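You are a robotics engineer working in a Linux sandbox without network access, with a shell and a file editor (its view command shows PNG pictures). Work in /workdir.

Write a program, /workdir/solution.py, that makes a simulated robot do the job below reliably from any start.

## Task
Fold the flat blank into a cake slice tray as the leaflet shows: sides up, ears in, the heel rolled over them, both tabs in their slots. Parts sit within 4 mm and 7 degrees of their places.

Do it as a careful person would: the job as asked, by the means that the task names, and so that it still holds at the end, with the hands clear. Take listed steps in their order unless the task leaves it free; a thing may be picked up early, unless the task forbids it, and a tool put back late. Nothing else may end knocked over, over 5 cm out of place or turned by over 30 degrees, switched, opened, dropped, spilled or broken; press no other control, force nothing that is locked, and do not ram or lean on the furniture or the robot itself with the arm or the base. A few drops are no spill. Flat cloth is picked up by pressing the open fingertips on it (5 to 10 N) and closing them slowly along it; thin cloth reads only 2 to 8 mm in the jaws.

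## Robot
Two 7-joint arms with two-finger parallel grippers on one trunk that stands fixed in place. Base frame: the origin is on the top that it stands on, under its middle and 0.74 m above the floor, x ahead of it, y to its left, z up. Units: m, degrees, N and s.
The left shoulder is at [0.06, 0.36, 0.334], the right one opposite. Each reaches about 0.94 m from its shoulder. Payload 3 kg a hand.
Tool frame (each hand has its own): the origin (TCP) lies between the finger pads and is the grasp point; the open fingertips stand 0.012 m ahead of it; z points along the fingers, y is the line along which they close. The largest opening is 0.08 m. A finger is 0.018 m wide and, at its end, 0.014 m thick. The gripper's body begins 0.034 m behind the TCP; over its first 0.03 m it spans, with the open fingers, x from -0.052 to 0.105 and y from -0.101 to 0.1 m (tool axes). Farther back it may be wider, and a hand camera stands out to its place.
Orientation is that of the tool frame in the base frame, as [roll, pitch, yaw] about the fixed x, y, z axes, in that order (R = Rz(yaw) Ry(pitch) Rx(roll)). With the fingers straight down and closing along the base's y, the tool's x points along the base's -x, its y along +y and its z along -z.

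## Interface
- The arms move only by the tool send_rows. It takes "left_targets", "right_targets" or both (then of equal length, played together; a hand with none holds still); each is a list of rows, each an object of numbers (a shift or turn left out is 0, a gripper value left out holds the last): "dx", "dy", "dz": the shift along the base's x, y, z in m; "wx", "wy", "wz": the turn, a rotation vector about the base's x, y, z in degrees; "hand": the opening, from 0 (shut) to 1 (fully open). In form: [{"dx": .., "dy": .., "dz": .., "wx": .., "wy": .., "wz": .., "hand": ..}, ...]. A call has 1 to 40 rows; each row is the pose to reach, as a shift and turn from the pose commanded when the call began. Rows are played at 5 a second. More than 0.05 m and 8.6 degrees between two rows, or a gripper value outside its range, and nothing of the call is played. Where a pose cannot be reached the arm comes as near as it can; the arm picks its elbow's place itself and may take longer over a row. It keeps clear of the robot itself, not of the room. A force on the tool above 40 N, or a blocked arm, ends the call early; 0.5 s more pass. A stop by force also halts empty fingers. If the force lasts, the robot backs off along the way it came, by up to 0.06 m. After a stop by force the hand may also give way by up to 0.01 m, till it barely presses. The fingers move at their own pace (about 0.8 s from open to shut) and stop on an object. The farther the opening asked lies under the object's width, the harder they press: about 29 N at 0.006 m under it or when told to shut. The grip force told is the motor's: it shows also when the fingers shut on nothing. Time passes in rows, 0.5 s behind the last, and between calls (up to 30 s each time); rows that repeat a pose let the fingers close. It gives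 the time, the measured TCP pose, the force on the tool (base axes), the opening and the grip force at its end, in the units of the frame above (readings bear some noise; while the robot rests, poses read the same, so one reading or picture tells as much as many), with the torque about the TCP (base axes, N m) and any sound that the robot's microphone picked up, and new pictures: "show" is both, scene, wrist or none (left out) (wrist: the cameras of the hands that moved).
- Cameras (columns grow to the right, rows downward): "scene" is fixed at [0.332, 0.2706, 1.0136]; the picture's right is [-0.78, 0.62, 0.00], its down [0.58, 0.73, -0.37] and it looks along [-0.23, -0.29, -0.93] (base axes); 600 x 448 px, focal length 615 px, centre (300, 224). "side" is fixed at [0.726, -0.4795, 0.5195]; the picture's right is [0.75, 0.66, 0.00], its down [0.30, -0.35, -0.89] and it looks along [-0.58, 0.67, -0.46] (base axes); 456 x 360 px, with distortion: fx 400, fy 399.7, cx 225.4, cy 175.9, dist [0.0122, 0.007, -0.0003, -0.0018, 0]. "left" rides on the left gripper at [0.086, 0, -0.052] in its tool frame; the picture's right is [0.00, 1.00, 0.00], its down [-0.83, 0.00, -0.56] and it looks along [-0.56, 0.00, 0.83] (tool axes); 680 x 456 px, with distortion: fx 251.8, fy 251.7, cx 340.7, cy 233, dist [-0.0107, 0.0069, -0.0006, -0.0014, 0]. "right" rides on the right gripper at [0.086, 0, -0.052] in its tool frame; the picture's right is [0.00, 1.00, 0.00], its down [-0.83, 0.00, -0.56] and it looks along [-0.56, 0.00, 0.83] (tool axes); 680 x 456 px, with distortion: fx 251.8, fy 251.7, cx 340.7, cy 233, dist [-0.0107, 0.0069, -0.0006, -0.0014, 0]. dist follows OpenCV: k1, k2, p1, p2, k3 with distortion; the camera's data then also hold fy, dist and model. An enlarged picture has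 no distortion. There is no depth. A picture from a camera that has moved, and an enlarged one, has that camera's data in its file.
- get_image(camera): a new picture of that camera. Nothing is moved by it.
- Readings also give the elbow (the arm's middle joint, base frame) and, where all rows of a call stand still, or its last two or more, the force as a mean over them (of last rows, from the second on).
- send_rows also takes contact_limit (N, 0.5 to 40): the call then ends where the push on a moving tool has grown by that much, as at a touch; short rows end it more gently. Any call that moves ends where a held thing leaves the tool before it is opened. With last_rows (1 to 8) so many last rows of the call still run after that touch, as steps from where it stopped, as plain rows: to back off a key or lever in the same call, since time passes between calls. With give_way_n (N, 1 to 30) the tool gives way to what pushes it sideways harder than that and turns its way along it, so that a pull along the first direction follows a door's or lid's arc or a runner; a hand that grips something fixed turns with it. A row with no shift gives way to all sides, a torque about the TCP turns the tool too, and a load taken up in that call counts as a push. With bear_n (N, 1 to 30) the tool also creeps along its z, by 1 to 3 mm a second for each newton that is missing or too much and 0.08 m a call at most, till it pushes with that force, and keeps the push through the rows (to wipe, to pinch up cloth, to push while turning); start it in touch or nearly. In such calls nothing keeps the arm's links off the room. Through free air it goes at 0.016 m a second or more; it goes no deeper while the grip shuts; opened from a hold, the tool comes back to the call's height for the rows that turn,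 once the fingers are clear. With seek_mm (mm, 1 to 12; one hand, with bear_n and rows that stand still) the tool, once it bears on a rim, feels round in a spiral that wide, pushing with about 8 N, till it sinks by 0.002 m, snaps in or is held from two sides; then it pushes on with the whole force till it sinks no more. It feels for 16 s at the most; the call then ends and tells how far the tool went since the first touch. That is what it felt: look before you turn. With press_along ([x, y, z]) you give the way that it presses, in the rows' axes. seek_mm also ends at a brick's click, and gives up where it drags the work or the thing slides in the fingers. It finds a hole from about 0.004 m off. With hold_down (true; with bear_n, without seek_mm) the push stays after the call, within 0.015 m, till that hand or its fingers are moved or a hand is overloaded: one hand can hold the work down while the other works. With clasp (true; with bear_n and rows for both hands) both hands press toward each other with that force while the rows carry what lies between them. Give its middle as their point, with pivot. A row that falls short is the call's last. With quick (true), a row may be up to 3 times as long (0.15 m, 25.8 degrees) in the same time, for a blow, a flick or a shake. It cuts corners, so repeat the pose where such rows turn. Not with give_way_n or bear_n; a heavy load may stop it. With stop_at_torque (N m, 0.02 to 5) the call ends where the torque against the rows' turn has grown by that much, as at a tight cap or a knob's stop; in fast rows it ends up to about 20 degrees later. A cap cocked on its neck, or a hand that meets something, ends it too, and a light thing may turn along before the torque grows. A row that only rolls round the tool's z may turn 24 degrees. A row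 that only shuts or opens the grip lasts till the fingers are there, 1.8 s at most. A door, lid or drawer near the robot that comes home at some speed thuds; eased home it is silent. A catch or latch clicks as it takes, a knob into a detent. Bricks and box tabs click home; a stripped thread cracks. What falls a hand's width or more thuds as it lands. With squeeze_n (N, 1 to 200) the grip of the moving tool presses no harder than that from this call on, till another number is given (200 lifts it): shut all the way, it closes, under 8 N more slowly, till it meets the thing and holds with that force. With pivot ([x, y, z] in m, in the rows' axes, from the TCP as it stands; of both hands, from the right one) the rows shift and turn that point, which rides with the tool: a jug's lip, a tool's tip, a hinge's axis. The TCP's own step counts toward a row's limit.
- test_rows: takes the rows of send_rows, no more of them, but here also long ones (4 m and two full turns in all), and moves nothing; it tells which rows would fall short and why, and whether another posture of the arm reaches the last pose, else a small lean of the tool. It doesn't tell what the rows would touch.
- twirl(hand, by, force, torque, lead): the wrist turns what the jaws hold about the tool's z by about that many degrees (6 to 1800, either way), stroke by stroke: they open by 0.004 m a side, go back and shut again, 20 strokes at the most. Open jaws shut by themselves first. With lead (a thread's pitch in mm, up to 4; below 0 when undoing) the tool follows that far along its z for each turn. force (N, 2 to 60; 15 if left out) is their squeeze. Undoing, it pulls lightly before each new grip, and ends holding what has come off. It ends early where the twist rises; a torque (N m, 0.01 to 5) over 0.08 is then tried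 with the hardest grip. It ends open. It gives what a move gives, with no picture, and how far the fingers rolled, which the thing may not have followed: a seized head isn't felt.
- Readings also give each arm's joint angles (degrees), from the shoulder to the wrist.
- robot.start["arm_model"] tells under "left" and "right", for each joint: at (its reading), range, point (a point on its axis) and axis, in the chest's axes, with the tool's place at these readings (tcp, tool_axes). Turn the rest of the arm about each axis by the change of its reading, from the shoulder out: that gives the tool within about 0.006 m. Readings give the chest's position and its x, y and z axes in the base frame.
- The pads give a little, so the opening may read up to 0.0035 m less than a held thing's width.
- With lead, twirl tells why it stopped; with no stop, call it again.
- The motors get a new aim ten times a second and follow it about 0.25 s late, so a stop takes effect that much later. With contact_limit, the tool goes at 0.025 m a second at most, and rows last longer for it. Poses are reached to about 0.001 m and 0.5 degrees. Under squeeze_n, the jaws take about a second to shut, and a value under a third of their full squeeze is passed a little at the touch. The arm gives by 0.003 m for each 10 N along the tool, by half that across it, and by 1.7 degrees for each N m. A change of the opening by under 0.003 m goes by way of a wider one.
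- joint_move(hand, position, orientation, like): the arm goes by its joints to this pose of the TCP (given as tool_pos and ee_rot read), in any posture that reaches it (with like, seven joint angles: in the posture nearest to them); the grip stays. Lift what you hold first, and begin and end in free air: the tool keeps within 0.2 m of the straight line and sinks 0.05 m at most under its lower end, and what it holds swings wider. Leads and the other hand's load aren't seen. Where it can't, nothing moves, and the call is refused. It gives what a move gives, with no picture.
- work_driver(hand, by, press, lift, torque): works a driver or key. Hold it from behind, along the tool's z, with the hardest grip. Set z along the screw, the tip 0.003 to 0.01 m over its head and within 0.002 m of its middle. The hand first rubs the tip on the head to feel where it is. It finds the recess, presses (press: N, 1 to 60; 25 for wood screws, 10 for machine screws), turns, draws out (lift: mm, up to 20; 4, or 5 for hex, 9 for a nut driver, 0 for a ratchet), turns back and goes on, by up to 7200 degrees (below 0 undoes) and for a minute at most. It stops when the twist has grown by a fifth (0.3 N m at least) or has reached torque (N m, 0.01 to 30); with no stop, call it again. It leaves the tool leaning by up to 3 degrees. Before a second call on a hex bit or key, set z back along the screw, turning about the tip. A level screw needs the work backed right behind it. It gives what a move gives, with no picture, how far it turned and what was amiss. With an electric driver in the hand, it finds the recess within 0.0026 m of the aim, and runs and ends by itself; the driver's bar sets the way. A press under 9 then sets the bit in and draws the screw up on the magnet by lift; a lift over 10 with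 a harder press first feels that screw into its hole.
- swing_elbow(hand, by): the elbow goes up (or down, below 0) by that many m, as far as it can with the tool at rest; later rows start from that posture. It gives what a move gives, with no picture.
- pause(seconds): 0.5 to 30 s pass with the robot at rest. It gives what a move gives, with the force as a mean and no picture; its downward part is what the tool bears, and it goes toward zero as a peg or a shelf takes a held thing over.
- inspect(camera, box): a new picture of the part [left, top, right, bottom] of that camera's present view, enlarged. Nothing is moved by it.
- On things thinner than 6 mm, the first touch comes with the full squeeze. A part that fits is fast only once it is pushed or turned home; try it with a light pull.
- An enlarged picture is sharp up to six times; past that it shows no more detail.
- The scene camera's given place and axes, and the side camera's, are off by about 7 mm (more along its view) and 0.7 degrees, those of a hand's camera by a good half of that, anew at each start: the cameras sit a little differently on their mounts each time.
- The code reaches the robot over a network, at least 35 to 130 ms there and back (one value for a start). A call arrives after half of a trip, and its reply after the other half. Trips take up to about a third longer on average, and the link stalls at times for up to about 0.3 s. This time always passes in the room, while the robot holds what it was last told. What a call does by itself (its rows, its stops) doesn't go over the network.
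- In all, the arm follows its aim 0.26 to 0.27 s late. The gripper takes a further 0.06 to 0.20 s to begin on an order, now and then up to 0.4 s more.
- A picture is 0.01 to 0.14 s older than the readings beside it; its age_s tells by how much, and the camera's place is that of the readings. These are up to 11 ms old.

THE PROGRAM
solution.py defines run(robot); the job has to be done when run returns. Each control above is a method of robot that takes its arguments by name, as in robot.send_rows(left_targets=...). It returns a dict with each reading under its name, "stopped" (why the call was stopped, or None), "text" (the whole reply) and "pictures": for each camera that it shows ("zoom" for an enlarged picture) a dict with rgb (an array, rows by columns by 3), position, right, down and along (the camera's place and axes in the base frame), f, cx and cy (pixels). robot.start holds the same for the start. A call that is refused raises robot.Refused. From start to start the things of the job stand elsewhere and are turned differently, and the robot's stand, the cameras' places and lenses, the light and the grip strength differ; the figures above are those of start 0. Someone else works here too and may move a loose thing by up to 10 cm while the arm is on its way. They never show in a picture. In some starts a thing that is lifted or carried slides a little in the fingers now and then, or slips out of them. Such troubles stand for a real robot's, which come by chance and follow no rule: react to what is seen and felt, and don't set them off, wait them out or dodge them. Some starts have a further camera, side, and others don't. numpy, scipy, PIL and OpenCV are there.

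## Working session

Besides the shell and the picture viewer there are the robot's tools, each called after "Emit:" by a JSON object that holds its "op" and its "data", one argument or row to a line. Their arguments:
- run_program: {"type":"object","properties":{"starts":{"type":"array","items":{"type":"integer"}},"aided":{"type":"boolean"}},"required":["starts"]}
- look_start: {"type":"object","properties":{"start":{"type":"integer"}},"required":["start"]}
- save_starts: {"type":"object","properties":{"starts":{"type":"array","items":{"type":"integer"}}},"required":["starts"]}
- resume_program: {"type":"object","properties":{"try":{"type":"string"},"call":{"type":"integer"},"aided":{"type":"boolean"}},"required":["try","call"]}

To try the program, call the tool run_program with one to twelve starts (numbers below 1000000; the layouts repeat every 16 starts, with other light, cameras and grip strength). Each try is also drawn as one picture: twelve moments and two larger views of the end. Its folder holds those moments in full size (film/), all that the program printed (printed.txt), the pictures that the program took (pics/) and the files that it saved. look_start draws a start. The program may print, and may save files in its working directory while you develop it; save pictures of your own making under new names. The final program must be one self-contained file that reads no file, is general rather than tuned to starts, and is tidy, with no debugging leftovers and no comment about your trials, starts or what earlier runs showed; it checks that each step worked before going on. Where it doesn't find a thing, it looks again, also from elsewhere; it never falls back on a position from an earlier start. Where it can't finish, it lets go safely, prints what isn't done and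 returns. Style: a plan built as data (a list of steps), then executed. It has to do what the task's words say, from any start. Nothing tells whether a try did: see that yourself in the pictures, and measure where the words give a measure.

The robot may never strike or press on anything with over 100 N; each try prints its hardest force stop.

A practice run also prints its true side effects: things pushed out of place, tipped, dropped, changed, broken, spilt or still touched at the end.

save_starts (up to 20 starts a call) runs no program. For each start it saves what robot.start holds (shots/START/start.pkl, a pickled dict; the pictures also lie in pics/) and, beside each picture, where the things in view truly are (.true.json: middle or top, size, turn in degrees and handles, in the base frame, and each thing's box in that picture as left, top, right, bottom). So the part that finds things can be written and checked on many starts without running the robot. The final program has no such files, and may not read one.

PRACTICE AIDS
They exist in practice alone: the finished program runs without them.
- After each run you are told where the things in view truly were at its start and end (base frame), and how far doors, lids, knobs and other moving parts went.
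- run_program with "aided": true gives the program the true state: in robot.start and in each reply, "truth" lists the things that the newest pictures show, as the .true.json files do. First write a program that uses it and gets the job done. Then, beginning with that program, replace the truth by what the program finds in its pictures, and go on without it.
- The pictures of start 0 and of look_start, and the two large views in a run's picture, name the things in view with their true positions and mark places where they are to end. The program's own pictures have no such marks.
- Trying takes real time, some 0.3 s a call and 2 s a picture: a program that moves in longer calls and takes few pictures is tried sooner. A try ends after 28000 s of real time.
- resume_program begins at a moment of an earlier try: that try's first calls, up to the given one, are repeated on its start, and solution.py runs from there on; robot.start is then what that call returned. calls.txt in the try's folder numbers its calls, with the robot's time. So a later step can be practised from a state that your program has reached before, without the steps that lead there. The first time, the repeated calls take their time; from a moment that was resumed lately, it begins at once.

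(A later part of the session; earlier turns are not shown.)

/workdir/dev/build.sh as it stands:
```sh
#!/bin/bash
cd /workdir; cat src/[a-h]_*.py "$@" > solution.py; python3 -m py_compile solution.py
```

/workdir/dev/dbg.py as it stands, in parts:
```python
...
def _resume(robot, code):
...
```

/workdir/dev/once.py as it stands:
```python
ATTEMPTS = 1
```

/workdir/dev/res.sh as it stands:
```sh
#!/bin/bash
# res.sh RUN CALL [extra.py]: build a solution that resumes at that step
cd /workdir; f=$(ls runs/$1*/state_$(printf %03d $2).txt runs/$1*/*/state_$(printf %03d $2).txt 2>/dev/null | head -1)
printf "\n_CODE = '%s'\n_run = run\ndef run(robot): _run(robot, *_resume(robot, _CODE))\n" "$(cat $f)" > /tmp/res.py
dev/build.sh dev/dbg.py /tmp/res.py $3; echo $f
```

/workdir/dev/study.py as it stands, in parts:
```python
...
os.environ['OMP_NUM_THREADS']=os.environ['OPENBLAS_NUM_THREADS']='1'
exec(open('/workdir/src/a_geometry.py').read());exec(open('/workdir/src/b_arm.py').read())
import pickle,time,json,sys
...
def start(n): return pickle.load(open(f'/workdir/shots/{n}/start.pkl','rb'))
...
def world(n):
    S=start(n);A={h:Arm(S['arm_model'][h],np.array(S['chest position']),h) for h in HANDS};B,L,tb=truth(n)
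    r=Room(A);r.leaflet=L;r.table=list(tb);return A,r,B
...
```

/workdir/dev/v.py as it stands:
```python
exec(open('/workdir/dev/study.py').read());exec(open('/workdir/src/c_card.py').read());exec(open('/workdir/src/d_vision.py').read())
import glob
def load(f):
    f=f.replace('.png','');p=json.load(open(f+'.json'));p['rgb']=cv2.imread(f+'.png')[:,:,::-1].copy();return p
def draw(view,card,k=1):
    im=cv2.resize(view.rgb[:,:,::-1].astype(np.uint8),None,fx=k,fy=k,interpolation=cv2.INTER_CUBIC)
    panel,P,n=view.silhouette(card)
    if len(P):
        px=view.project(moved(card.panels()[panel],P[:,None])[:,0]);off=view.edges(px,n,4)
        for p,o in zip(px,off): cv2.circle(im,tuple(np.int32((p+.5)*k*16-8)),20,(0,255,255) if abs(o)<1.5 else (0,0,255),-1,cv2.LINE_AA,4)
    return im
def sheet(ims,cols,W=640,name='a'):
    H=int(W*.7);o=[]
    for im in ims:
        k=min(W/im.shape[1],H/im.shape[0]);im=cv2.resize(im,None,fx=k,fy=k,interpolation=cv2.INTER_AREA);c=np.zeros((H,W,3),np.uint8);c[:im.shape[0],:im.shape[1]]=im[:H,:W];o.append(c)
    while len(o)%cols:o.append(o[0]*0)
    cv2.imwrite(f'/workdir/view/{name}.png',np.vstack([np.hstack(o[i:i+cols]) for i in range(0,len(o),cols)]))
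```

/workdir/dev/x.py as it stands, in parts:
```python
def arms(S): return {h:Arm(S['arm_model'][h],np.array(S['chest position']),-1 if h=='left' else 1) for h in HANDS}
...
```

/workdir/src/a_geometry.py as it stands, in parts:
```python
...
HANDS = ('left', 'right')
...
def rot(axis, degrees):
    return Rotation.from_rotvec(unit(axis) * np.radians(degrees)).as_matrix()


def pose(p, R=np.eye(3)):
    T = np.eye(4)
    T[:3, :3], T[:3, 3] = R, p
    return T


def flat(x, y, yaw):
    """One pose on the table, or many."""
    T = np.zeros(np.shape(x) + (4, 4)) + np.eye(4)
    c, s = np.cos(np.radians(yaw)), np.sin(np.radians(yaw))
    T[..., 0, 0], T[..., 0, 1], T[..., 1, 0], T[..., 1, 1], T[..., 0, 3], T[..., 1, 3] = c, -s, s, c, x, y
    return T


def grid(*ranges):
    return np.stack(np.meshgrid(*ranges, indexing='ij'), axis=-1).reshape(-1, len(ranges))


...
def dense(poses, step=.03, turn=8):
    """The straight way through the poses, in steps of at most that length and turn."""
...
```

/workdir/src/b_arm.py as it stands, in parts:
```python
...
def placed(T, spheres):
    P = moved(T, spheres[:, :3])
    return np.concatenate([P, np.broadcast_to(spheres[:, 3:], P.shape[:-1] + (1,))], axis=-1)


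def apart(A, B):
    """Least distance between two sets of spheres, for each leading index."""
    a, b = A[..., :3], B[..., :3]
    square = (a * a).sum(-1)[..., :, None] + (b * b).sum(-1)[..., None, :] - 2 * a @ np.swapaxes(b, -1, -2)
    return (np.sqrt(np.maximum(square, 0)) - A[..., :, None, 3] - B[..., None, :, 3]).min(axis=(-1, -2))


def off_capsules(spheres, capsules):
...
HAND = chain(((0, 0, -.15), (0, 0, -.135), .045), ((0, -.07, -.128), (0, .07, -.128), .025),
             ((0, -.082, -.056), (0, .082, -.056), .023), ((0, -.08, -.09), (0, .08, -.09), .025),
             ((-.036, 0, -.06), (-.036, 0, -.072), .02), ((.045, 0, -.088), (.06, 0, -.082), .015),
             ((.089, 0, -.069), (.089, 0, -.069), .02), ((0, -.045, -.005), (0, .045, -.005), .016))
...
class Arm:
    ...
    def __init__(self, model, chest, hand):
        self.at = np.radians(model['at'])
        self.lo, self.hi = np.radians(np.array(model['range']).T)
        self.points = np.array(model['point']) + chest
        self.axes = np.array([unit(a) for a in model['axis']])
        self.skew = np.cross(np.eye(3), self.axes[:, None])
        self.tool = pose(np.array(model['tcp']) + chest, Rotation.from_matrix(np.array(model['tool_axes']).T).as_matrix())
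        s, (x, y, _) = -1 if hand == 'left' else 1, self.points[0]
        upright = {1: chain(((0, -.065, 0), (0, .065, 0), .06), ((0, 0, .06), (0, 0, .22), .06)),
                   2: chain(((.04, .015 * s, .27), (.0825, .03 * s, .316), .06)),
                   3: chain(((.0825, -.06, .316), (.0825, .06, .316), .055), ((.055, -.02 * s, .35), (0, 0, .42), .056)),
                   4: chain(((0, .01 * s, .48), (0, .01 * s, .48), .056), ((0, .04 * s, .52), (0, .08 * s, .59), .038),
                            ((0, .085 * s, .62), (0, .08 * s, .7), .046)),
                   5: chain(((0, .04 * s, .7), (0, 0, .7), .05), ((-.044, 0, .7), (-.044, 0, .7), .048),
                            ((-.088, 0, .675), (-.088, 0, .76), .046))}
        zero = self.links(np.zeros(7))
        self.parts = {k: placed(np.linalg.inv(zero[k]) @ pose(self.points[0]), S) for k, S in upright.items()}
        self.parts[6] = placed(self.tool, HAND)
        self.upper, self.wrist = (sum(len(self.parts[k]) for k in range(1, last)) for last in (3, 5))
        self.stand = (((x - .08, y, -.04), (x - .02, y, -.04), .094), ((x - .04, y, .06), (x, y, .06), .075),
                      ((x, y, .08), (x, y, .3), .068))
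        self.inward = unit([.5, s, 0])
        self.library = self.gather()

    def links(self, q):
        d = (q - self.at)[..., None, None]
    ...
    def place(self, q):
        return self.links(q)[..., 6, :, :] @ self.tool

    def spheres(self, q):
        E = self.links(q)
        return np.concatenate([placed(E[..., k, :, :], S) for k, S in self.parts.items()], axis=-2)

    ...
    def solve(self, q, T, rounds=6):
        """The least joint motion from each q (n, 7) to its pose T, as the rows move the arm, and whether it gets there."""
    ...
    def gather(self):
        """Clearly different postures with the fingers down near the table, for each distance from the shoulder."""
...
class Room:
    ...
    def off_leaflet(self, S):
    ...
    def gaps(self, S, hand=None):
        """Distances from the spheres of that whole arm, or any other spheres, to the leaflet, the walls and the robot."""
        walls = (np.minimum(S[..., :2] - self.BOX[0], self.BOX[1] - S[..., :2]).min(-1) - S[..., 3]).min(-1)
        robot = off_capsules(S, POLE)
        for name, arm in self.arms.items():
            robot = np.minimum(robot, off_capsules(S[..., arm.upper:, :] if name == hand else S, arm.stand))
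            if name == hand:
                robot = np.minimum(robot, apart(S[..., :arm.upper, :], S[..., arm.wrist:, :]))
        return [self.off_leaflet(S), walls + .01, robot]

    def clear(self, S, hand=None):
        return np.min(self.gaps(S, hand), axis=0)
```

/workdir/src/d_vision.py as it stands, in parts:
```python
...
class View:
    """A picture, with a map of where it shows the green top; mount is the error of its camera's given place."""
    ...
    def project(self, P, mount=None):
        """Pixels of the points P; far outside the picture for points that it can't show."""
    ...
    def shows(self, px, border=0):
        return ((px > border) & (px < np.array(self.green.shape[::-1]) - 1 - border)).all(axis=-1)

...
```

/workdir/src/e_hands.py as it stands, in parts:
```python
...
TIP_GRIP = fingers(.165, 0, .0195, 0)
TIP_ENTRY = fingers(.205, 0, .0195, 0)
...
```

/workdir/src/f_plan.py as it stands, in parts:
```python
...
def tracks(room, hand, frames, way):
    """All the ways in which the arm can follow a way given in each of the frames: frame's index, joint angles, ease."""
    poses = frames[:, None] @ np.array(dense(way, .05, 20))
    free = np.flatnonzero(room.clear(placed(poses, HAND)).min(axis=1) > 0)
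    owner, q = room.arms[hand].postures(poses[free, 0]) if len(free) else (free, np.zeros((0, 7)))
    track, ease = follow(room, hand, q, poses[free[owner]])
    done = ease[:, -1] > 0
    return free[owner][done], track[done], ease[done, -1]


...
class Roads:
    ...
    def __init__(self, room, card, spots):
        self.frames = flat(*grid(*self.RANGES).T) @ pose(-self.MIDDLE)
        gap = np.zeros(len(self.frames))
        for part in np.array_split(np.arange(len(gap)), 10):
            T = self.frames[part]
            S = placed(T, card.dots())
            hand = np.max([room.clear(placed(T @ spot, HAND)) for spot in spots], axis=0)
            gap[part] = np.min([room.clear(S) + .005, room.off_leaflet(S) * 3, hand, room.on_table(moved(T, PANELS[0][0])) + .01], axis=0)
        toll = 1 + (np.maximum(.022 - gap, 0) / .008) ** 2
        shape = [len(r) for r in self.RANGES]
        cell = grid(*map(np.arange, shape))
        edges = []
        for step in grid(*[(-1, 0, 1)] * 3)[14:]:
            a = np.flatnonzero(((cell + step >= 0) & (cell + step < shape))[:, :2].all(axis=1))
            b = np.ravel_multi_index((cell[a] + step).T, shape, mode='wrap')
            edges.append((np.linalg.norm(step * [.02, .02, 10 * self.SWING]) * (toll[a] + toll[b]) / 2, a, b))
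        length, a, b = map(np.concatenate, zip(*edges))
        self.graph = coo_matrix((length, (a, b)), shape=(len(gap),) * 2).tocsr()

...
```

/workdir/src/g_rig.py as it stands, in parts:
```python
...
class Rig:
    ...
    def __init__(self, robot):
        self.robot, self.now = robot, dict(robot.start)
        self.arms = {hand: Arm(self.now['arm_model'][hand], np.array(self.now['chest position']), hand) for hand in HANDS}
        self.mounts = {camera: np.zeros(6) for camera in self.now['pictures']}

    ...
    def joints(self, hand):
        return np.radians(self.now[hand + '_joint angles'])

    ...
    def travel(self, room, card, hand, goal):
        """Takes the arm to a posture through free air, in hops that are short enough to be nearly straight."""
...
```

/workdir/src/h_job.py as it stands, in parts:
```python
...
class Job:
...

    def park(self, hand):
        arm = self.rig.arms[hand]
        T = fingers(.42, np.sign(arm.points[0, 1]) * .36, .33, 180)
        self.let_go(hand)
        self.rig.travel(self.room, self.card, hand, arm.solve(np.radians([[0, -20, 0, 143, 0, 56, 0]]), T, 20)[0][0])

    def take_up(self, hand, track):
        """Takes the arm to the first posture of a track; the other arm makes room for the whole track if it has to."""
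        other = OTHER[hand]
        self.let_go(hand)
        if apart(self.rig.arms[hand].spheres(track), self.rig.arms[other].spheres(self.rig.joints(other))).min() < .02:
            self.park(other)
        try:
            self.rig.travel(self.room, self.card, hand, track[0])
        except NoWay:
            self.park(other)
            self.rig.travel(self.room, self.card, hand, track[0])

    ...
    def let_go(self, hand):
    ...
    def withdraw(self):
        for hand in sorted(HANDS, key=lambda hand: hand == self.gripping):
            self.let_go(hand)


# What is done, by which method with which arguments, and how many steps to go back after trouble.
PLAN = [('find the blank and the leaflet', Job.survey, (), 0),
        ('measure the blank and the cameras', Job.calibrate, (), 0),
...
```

```bash
cd /workdir; python3 - <<'E'
p='/workdir/src/b_arm.py';s=open(p).read()
s=s.replace("""        self.inward =""","""        self.shoulder = (((x, y, .2), (x, y, .334), .105),)        # the other arm is not let nearer than this
        self.inward =""")
s=s.replace("""apart(S[..., :arm.upper, :], S[..., arm.wrist:, :]))
""","""apart(S[..., :arm.upper, :], S[..., arm.wrist:, :]))
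            elif hand:
                robot = np.minimum(robot, off_capsules(S, arm.shoulder))
""")
s=s.replace("""        self.library = self.gather()
""","""        self.library = self.gather()
        self.parked = self.solve(np.radians([[0, -30, 0, 130, 0, 70, 0]]), pose([.4, y, .47], rot(Y, 180)), 30)[0][0]
""")
open(p,'w').write(s)
p='/workdir/src/h_job.py';s=open(p).read()
a=s.index("    def park(");b=s.index("    def take_up(")
s=s[:a]+'''    def park(self, hand):
        self.let_go(hand)
        self.rig.travel(self.room, self.card, hand, self.rig.arms[hand].parked)

'''+s[b:]
s=s.replace('''        for hand in sorted(HANDS, key=lambda hand: hand == self.gripping):
            self.let_go(hand)
''','''        for hand in sorted(HANDS, key=lambda hand: hand == self.gripping):
            try:
                self.let_go(hand)
            except Trouble as trouble:
                print('letting go:', trouble)
''')
open(p,'w').write(s)
E
cat > /tmp/t.py <<'E'
exec(open('/workdir/dev/v.py').read())
A,room,B=world(7)
for h in HANDS: print(np.degrees(A[h].parked),A[h].place(A[h].parked),room.gaps(A[h].spheres(A[h].parked),h))
E
python3 /tmp/t.py; dev/res.sh 043 99 dev/once.py
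```

```text
[ -0.002 -39.611  -0.001 134.889   0.002  84.712   0.001] [[-1.   -0.    0.    0.4 ]
 [-0.    1.    0.    0.36]
 [-0.    0.   -1.    0.47]
 [ 0.    0.    0.    1.  ]] [np.float64(0.3105784424828279), np.float64(0.06867180124497772), np.float64(0.22682659271838093)]
[  0.003 -39.61    0.001 134.887   0.004  84.724  -0.002] [[-1.   -0.    0.    0.4 ]
 [-0.    1.    0.   -0.36]
 [-0.    0.   -1.    0.47]
 [ 0.    0.    0.    1.  ]] [np.float64(0.2390333417462676), np.float64(0.06867373799101893), np.float64(0.2267894119823158)]
runs/043_start7/state_099.txt
```

Emit:
{"op": "resume_program", "data": {
  "try": "043_start7",
  "call": 99,
  "aided": true
}}

```text
start 7: the program ran to its end; ended at 224 s after 10 calls; force stops 0; side effects: none; picture: runs/047_start7/film.png
truly, at the start (base frame, m): cake slice blank middle [0.293, -0.001, 0.001], turned -148.0 degrees; leaflet middle [0.514, -0.135, 0.133], turned -88.0 degrees; cake slice blank left side middle [0.347, 0.021, 0.001], turned to -0.0 degrees (shut 90.0, open 0.0); cake slice blank right side middle [0.249, -0.041, 0.001], turned to -0.0 degrees (shut 90.0, open 0.0)
truly, at the end (base frame, m): cake slice blank middle [0.33, 0.249, 0.001], turned 79.0 degrees; cake slice blank right side middle [0.333, 0.294, 0.026], turned to 57.6 degrees (shut 90.0, open 0.0); cake slice blank left side middle [0.316, 0.208, 0.027], turned to 58.8 degrees (shut 90.0, open 0.0); cake slice blank right ear middle [0.445, 0.306, 0.026], turned to 0.4 degrees (shut 107.0, open 0.0); cake slice blank left ear middle [0.416, 0.154, 0.026], turned to 0.3 degrees (shut 107.0, open 0.0); cake slice blank heel wall middle [0.446, 0.227, 0.001], turned to 0.4 degrees (shut 90.0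, open 0.0); cake slice blank wall top middle [0.477, 0.22, 0.002], turned to 0.2 degrees (shut 90.0, open 0.0); cake slice blank inner wall middle [0.507, 0.215, 0.002], turned to 0.0 degrees (shut 90.0, open 0.0)
truly, parts that move: cake slice blank left side turns from 90 (shut) to 0 (open) degrees: -0 at the start, -0 to 91.5 on the way, 58.8 at the end; cake slice blank right side turns from 90 (shut) to 0 (open) degrees: -0 at the start, -0 to 90.3 on the way, 57.6 at the end; cake slice blank right ear turns from 107 (shut) to 0 (open) degrees: 0.4 at the start, 0.4 to 0.4 on the way, 0.4 at the end; cake slice blank heel wall turns from 90 (shut) to 0 (open) degrees: -0 at the start, -0 to 0.4 on the way, 0.4 at the end; cake slice blank wall top turns from 90 (shut) to 0 (open) degrees: 0.2 at the start, 0.2 to 0.2 on the way, 0.2 at the end; cake slice blank left ear turns from 107 (shut) to 0 (open) degrees: 0.3 at the start, 0.3 to 0.3 on the way, 0.3 at the end; cake slice blank inner wall turns from 90 (shut) to 0 (open) degrees: 0 at the start, 0 to 0 on the way, 0 at the end
== [99] turn the left ear in t 4
[99] setup ears_ways of 1: None t 4
[99] setup ears_ways of 30133: ease 20 val 11 [0.37  0.232] 70 tip left 90 [[-38, 3, 27, 159, -4, 19, -117], [80, 31, -19, 114, 16, 38, 71]] t 20
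[99] leg right u 0.165 f 0 steps 14 to [0.407 0.237] 155 q [38, 21, 24, 131, -17, 30, 35]
  [100] join l n0 p -138.2 -93.0 223.7 F -0.2 -0.4 -0.4 g 79.8 q [-31, -14, 36, 147, -17, 53, -4] dq 1
  [101] join l n0 p -74.2 -123.5 457.8 F 0.4 -0.2 -0.1 g 79.8 q [0, -40, 0, 135, 0, 85, 0] dq 0
  [102] join r n0 p 205.5 -0.1 90.2 F -0.0 0.9 -0.4 g 0.0 q [38, 17, 25, 139, -16, 27, 36] dq 1
[103] fit 0.4214 0.2172 -140.0 moved [ 1.233 -0.396] -0.0 folds [58 56 0 0 0 0 0] agree 0.54 stray 0.00 doubt 0.7 0.7 0.2 | err 1.9 -0.3 -0.0 true [59 58 0 0 0 0 0]
  [104] send r n4 p 205.4 -0.4 19.3 F -0.7 0.2 -0.2 g 79.9
  [105] send r n6 p 164.6 0.1 19.1 F -0.3 0.4 0.0 g 79.9
  [106] send r n5 p 164.8 0.0 18.9 F 0.5 0.1 1.1 g 15.9
  [107] send r n29 p 100.9 -147.8 19.9 F 0.3 0.2 -1.3 g 15.8 TEXT ["right hand out of reach, approached as far as the arm can: row 24 (row 24: the arm would meet the robot's body; short by 0.004 m and 2.0 degrees)"]
turn the left ear in: the right hand falls short of its way
  [108] send r n5 p 100.8 -147.8 20.0 F -0.3 -0.5 -0.5 g 80.1
  [109] send r n3 p 101.0 -147.6 27.5 F 0.2 -0.1 0.3 g 80.1 TEXT ["right hand out of reach, approached as far as the arm can: row 1 (row 1: the arm would meet the robot's body; short by 0.016 m and 0.0 degrees)"]
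letting go: the right hand falls short of its way
not done: turn the left ear in; turn the right ear in; raise the heel wall; roll the heel over the ears and set the tabs; let go and see that the tray holds
```

```bash
cd /workdir; python3 - <<'E'
p='/workdir/src/b_arm.py';s=open(p).read()
s=s.replace("""        self.shoulder = (((x, y, .2), (x, y, .334), .105),)        # the other arm is not let nearer than this
""","""        self.foot = (((x, y, 0), (x, y, .1), .118),)                # the robot lets no hand come nearer than this
        self.shoulder = (((x, y - .065, .334), (x, y + .065, .334), .06),)
""")
a=s.index("        for name, arm in self.arms.items():\n            robot");b=s.index("        return [self.off_leaflet(S), walls")
s=s[:a]+'''        for name, arm in self.arms.items():
            if name == hand:
                robot = np.min([robot, off_capsules(S[..., arm.upper:, :], arm.stand + arm.foot),
                                apart(S[..., :arm.upper, :], S[..., arm.wrist:, :])], axis=0)
            else:
                robot = np.minimum(robot, off_capsules(S, arm.stand + (arm.foot + arm.shoulder if hand else ())))
'''+s[b:]
s=s.replace('''of that whole arm, or any other spheres, to''','''of that whole arm, of either hand (True) or of the card to''')
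open(p,'w').write(s)
p='/workdir/src/f_plan.py';s=open(p).read()
s=s.replace("room.clear(placed(poses, HAND))","room.clear(placed(poses, HAND), True)").replace("room.clear(placed(T @ spot, HAND))","room.clear(placed(T @ spot, HAND), True)")
open(p,'w').write(s)
E
dev/res.sh 043 99 dev/once.py
```

```text
runs/043_start7/state_099.txt
```

Emit:
{"op": "resume_program", "data": {
  "try": "043_start7",
  "call": 99,
  "aided": true
}}

```text
start 7: the program ran to its end; ended at 261 s after 30 calls; force stops 0; side effects: none; picture: runs/048_start7/film.png
truly, at the start (base frame, m): cake slice blank middle [0.293, -0.001, 0.001], turned -148.0 degrees; leaflet middle [0.514, -0.135, 0.133], turned -88.0 degrees; cake slice blank left side middle [0.347, 0.021, 0.001], turned to -0.0 degrees (shut 90.0, open 0.0); cake slice blank right side middle [0.249, -0.041, 0.001], turned to -0.0 degrees (shut 90.0, open 0.0)
truly, at the end (base frame, m): cake slice blank middle [0.362, 0.31, 0.001], turned 20.0 degrees; cake slice blank left side middle [0.319, 0.301, 0.027], turned to 58.7 degrees (shut 90.0, open 0.0); cake slice blank right side middle [0.401, 0.331, 0.026], turned to 57.5 degrees (shut 90.0, open 0.0); cake slice blank left ear middle [0.325, 0.187, 0.026], turned to 0.3 degrees (shut 107.0, open 0.0); cake slice blank right ear middle [0.47, 0.241, 0.026], turned to 0.4 degrees (shut 107.0, open 0.0); cake slice blank heel wall middle [0.402, 0.199, 0.001], turned to 0.4 degrees (shut 90.0, open 0.0); cake slice blank wall top middle [0.413, 0.169, 0.002], turned to 0.3 degrees (shut 90.0, open 0.0); cake slice blank inner wall middle [0.424, 0.141, 0.002], turned to 0.1 degrees (shut 90.0, open 0.0)
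truly, parts that move: cake slice blank left side turns from 90 (shut) to 0 (open) degrees: -0 at the start, -0 to 91.8 on the way, 58.7 at the end; cake slice blank right side turns from 90 (shut) to 0 (open) degrees: -0 at the start, -0 to 90.3 on the way, 57.5 at the end; cake slice blank right ear turns from 107 (shut) to 0 (open) degrees: 0.4 at the start, 0.4 to 0.4 on the way, 0.4 at the end; cake slice blank heel wall turns from 90 (shut) to 0 (open) degrees: -0 at the start, -0 to 0.5 on the way, 0.4 at the end; cake slice blank wall top turns from 90 (shut) to 0 (open) degrees: 0.2 at the start, 0.2 to 0.3 on the way, 0.3 at the end; cake slice blank left ear turns from 107 (shut) to 0 (open) degrees: 0.3 at the start, 0.3 to 0.3 on the way, 0.3 at the end; cake slice blank inner wall turns from 90 (shut) to 0 (open) degrees: 0 at the start, 0 to 0.1 on the way, 0.1 at the end
103] dq 1
  [112] join r n0 p -42.8 -10.6 213.0 F -0.7 0.4 0.6 g 80.0 q [59, 33, -6, 86, 7, 69, 77] dq 0
  [113] join r n0 p -101.5 -1.4 382.9 F 0.2 -0.2 0.0 g 80.0 q [53, 15, -5, 91, 5, 70, 57] dq 2
  [114] join r n0 p -274.8 135.5 473.1 F -0.3 0.5 0.3 g 80.0 q [34, -12, -4, 110, 6, 77, 30] dq 0
  [115] join r n0 p -351.4 312.0 492.4 F -0.6 -0.1 0.3 g 80.0 q [14, -39, 0, 131, 6, 83, 2] dq 0
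  [116] join r n0 p -429.8 385.1 457.3 F 0.5 -0.5 0.2 g 80.0 q [0, -40, 0, 135, 0, 85, 0] dq 0
  [117] join l n0 p 143.6 -234.3 230.9 F -0.2 -1.4 -1.2 g 79.8 q [31, -12, -37, 147, -60, 47, 51] dq 3
  [118] join l n0 p 75.1 -169.1 152.0 F -0.1 -0.1 0.3 g 79.8 q [37, -2, -45, 152, -111, 13, 76] dq 5
  [119] join l n0 p 205.3 0.4 90.2 F 0.1 0.4 0.4 g 79.8 q [63, 12, -77, 159, -147, -22, 85] dq 17
  [120] join l n0 p 205.0 0.1 90.1 F 0.1 0.6 -0.6 g 79.8 q [63, 12, -77, 158, -147, -22, 85] dq 17
  [121] join l n0 p 205.9 2.2 89.3 F 0.1 -0.6 0.1 g 79.8 q [58, 10, -70, 158, -152, -22, 92] dq 2
  [122] join l n0 p 204.9 -0.2 90.2 F -0.5 0.4 0.2 g 79.8 q [59, 10, -71, 157, -153, -21, 92] dq 11
[123] fit 0.4211 0.2118 129.0 moved [-5.456 2.009] -0.9 folds [57 56 0 0 0 0 0] agree 0.83 stray 0.00 doubt 0.5 0.5 0.1 | err -0.8 -0.6 0.0 true [59 58 0 0 0 0 0]
  [124] send l n4 p 204.9 -0.3 20.3 F 0.6 0.6 0.3 g 79.8
  [125] send l n5 p 165.0 0.9 19.0 F -0.3 -1.3 0.3 g 79.8
  [126] send l n5 p 165.2 0.8 19.5 F 0.1 -0.1 0.7 g 17.1
  [127] send l n25 p 189.8 -44.2 19.3 F -0.4 0.2 1.2 g 16.9 STOP stopped in row 11 (left hand): the arm was blocked (forearm on something outside); the commanded pose is now the measured one TEXT ['the left forearm leant on something, up to 29 N']
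turn the left ear in: the left hand stopped in row 11 (left hand): the arm was blocked (forearm on something outside); the commanded pose is now the measured one
  [128] send l n5 p 189.7 -44.3 19.3 F -0.1 -0.0 1.0 g 79.5
  [129] send l n3 p 187.1 -38.9 26.2 F 0.5 -0.3 0.1 g 79.5 STOP stopped in row 2 (left hand): the arm was blocked (forearm on something outside); the commanded pose is now the measured one TEXT ['the left forearm leant on something, up to 85 N', 'hardest press of base, trunk or arm so far: 66 N']
letting go: the left hand stopped in row 2 (left hand): the arm was blocked (forearm on something outside); the commanded pose is now the measured one
not done: turn the left ear in; turn the right ear in; raise the heel wall; roll the heel over the ears and set the tabs; let go and see that the tray holds
```

```bash
cd /workdir && head -16 runs/048_start7/printed.txt | cut -c1-200; python3 dev/m.py 048 2 700 film -1:; ls runs/048_start7/pics | tail -3; cat > /tmp/t.py <<'E'
exec(open('/workdir/dev/v.py').read())
for f in('e_hands','f_plan'):exec(open(f'/workdir/src/{f}.py').read())
A,room,B=world(7);a=A['left'];q=np.radians([[59, 10, -71, 157, -153, -21, 92]]);B=flat(.4211,.2118,129)
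E=flat(.362,.31,110)@pose([-.0875,0,0])
for T in dense([a.place(q[0]),B@TIP_ENTRY,B@TIP_GRIP,E@TIP_GRIP],.02):
    q,_=a.solve(q,T);S=a.spheres(q[0]);i=(S[:,1]+S[:,3]).argmax();print(np.degrees(q[0]).round(),S[i],(S[i,1]+S[i,3]).round(3),np.round(room.gaps(S,'left'),3))
E
python3 /tmp/t.py
```

```text
== [99] turn the left ear in t 3
[99] setup ears_ways of 1: None t 3
[99] setup ears_ways of 30133: ease 20 val 11 [0.37  0.232] 70 tip left 90 [[-38, 3, 27, 159, -4, 19, -117], [80, 31, -19, 114, 16, 38, 71]] t 19
[99] leg right u 0.165 f 0 steps 16 to [0.424 0.193] 145 q [57, 19, 6, 132, -4, 29, 26]
  [100] join l n0 p -138.0 -93.2 224.0 F -0.1 -0.3 -0.4 g 79.8 q [-31, -14, 37, 147, -17, 53, -3] dq 1
  [101] join l n0 p -73.7 -123.8 458.2 F 0.5 -0.5 0.0 g 79.8 q [0, -40, 0, 135, 0, 85, 0] dq 0
  [102] join r n0 p 205.3 0.0 90.3 F 0.3 -0.1 0.5 g 0.0 q [58, 15, 7, 139, -4, 26, 28] dq 0
[103] fit 0.4212 0.2172 -140.0 moved [ 1.397 -0.471] -0.0 folds [58 56 0 0 0 0 0] agree 0.50 stray 0.00 doubt 0.6 0.7 0.2 | err 2.1 -0.3 -0.0 true [59 58 0 0 0 0 0]
  [104] send r n4 p 205.6 -0.4 19.8 F 0.0 -0.6 -0.4 g 80.1
  [105] send r n6 p 164.7 -0.2 19.0 F -0.3 0.4 0.0 g 80.1
  [106] send r n5 p 164.9 -0.0 18.7 F 0.6 -0.1 0.9 g 15.8
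  [107] send r n31 p 54.9 -137.9 18.9 F -0.7 -0.3 0.9 g 15.7
  [108] send r n7 p 178.2 -59.3 20.7 F 0.2 -0.7 1.0 g 15.7
[108] leg left u 0.165 f 0 steps 13 to [0.37  0.232] 70 q [51, 12, -55, 152, -155, -23, 103]
  [109] send r n5 p 164.7 0.6 20.5 F -0.1 0.1 -0.1 g 80.0
  [110] send r n3 p 164.0 1.1 89.3 F 0.5 -1.1 -0.3 g 80.0
/workdir/runs/048_start7 ['11_261s.png']
127_right.png
150_left.json
150_left.png
[  59.   10.  -71.  157. -153.  -21.   92.] [0.312 0.49  0.311 0.046] 0.536 [0.295 0.034 0.041]
[  47.   12.  -61.  158. -144.  -19.   81.] [0.29  0.492 0.293 0.046] 0.538 [0.29  0.032 0.037]
[  35.   14.  -51.  159. -135.  -16.   70.] [0.268 0.489 0.275 0.046] 0.535 [0.286 0.035 0.034]
[  21.   15.  -39.  161. -126.  -12.   59.] [0.246 0.482 0.257 0.046] 0.528 [0.281 0.042 0.032]
[  -1.   16.  -20.  162. -119.   -6.   48.] [0.227 0.471 0.239 0.046] 0.517 [0.277 0.053 0.032]
[  11.   18.  -27.  161. -114.   -9.   48.] [0.24  0.455 0.239 0.046] 0.501 [0.258 0.069 0.048]
[  24.   20.  -35.  159. -111.  -12.   51.] [0.258 0.443 0.239 0.046] 0.489 [0.239 0.081 0.065]
[  22.   21.  -35.  157. -115.  -13.   46.] [0.267 0.459 0.239 0.046] 0.505 [0.249 0.065 0.06 ]
[  19.   22.  -35.  155. -118.  -14.   42.] [0.275 0.474 0.239 0.046] 0.52 [0.26  0.05  0.057]
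[  17.   23.  -35.  153. -121.  -15.   37.] [0.284 0.49  0.239 0.046] 0.536 [0.271 0.034 0.058]
```

View /workdir/runs/048_start7/film.png

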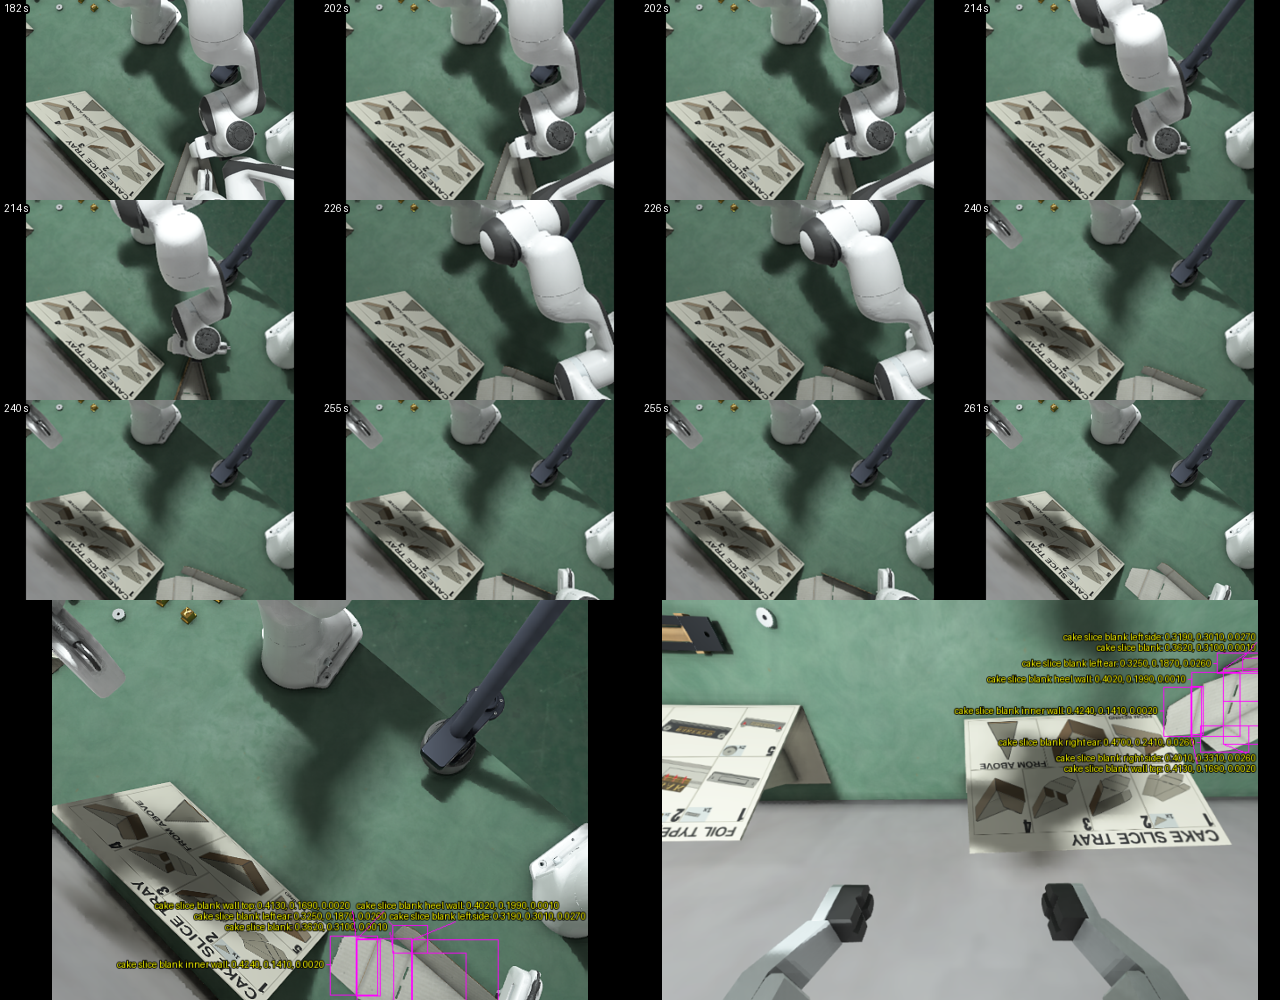

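```bash
cd /workdir && cat > dev/e23.py <<'E'
def run(robot):
    job,_=_resume(robot,_CODE);rig=job.rig;rig.now.update(robot.start)
    a=rig.arms['left'];q=rig.joints('left');S=a.spheres(q);i=(S[:,1]+S[:,3]).argmax();print(np.degrees(q),S[i],job.room.gaps(S,'left'),rig.now['left_elbow'])
E
dev/res.sh 043 99 dev/e23.py
```

```text
runs/043_start7/state_099.txt
```

Emit:
{"op": "resume_program", "data": {
  "try": "048_start7",
  "call": 127,
  "aided": true
}}

```text
start 7: the program ran to its end; ended at 258 s after 0 calls; force stops 0; side effects: slice right side is still touched; slice left side is still touched; picture: runs/049_start7/film.png
truly, at the start (base frame, m): cake slice blank middle [0.293, -0.001, 0.001], turned -148.0 degrees; leaflet middle [0.514, -0.135, 0.133], turned -88.0 degrees; cake slice blank left side middle [0.347, 0.021, 0.001], turned to -0.0 degrees (shut 90.0, open 0.0); cake slice blank right side middle [0.249, -0.041, 0.001], turned to -0.0 degrees (shut 90.0, open 0.0)
truly, at the end (base frame, m): cake slice blank middle [0.361, 0.315, 0.001], turned 20.0 degrees; cake slice blank right side middle [0.388, 0.326, 0.031], turned to 90.0 degrees (shut 90.0, open 0.0); cake slice blank left side middle [0.335, 0.307, 0.031], turned to 91.8 degrees (shut 90.0, open 0.0); cake slice blank right ear middle [0.456, 0.236, 0.03], turned to 0.4 degrees (shut 107.0, open 0.0); cake slice blank left ear middle [0.339, 0.193, 0.03], turned to 0.3 degrees (shut 107.0, open 0.0); cake slice blank heel wall middle [0.401, 0.204, 0.001], turned to 0.4 degrees (shut 90.0, open 0.0); cake slice blank wall top middle [0.412, 0.174, 0.002], turned to 0.3 degrees (shut 90.0, open 0.0); cake slice blank inner wall middle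 [0.422, 0.146, 0.002], turned to 0.1 degrees (shut 90.0, open 0.0)
truly, parts that move: cake slice blank left side turns from 90 (shut) to 0 (open) degrees: -0 at the start, -0 to 91.8 on the way, 91.8 at the end; cake slice blank right side turns from 90 (shut) to 0 (open) degrees: -0 at the start, -0 to 90.3 on the way, 90 at the end; cake slice blank right ear turns from 107 (shut) to 0 (open) degrees: 0.4 at the start, 0.4 to 0.4 on the way, 0.4 at the end; cake slice blank heel wall turns from 90 (shut) to 0 (open) degrees: -0 at the start, -0 to 0.5 on the way, 0.4 at the end; cake slice blank wall top turns from 90 (shut) to 0 (open) degrees: 0.2 at the start, 0.2 to 0.3 on the way, 0.3 at the end; cake slice blank left ear turns from 107 (shut) to 0 (open) degrees: 0.3 at the start, 0.3 to 0.3 on the way, 0.3 at the end; cake slice blank inner wall turns from 90 (shut) to 0 (open) degrees: 0 at the start, 0 to 0.1 on the way, 0.1 at the end
[  17.    24.1  -35.7  151.8 -121.7  -16.6   35.5] [0.286 0.495 0.238 0.046] [np.float64(0.2747893403446319), np.float64(0.02852843677797382), np.float64(0.05793028719895921)] [0.2542, 0.3487, 0.595]
```

```bash
cd /workdir && cat > /tmp/t.py <<'E'
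exec(open('/workdir/dev/v.py').read())
xs=np.arange(-.35,.8,.004);ys=np.arange(.8,-.9,-.004);G=grid(xs,ys);P=np.c_[G,np.zeros(len(G))];ims=[]
for n in range(16):
    S=start(n);im=np.zeros((len(G),3),np.uint8);gg=np.zeros(len(G))
    for c in('side','scene','right','left'):
        if c not in S['pictures']:continue
        v=View(S['pictures'][c],np.zeros(6));px=v.project(P);ok=v.shows(px)&((P-v.camera[:3,3])@v.camera[:3,2]>.02);i=px[ok].round().astype(int);g=v.green[i[:,1],i[:,0]]
        use=(g>.8)|(gg[ok]<.8);idx=np.flatnonzero(ok)[use];im[idx]=v.rgb[i[use,1],i[use,0]][:,::-1];gg[idx]=g[use]
    im=im.reshape(len(xs),len(ys),3)[::-1].copy()
    for y in(.6,.5,-.5,-.6):j=int((.8-y)/.004);im[::4,j]=(0,0,255)
    for x in(.6,0):j=len(xs)-1-int((x+.35)/.004);im[j,::4]=(0,0,255)
    cv2.putText(im,str(n),(5,20),0,.7,(0,255,255),2);ims.append(im)
sheet(ims,4,425)
E
python3 /tmp/t.py
```

```text
(no output)
```

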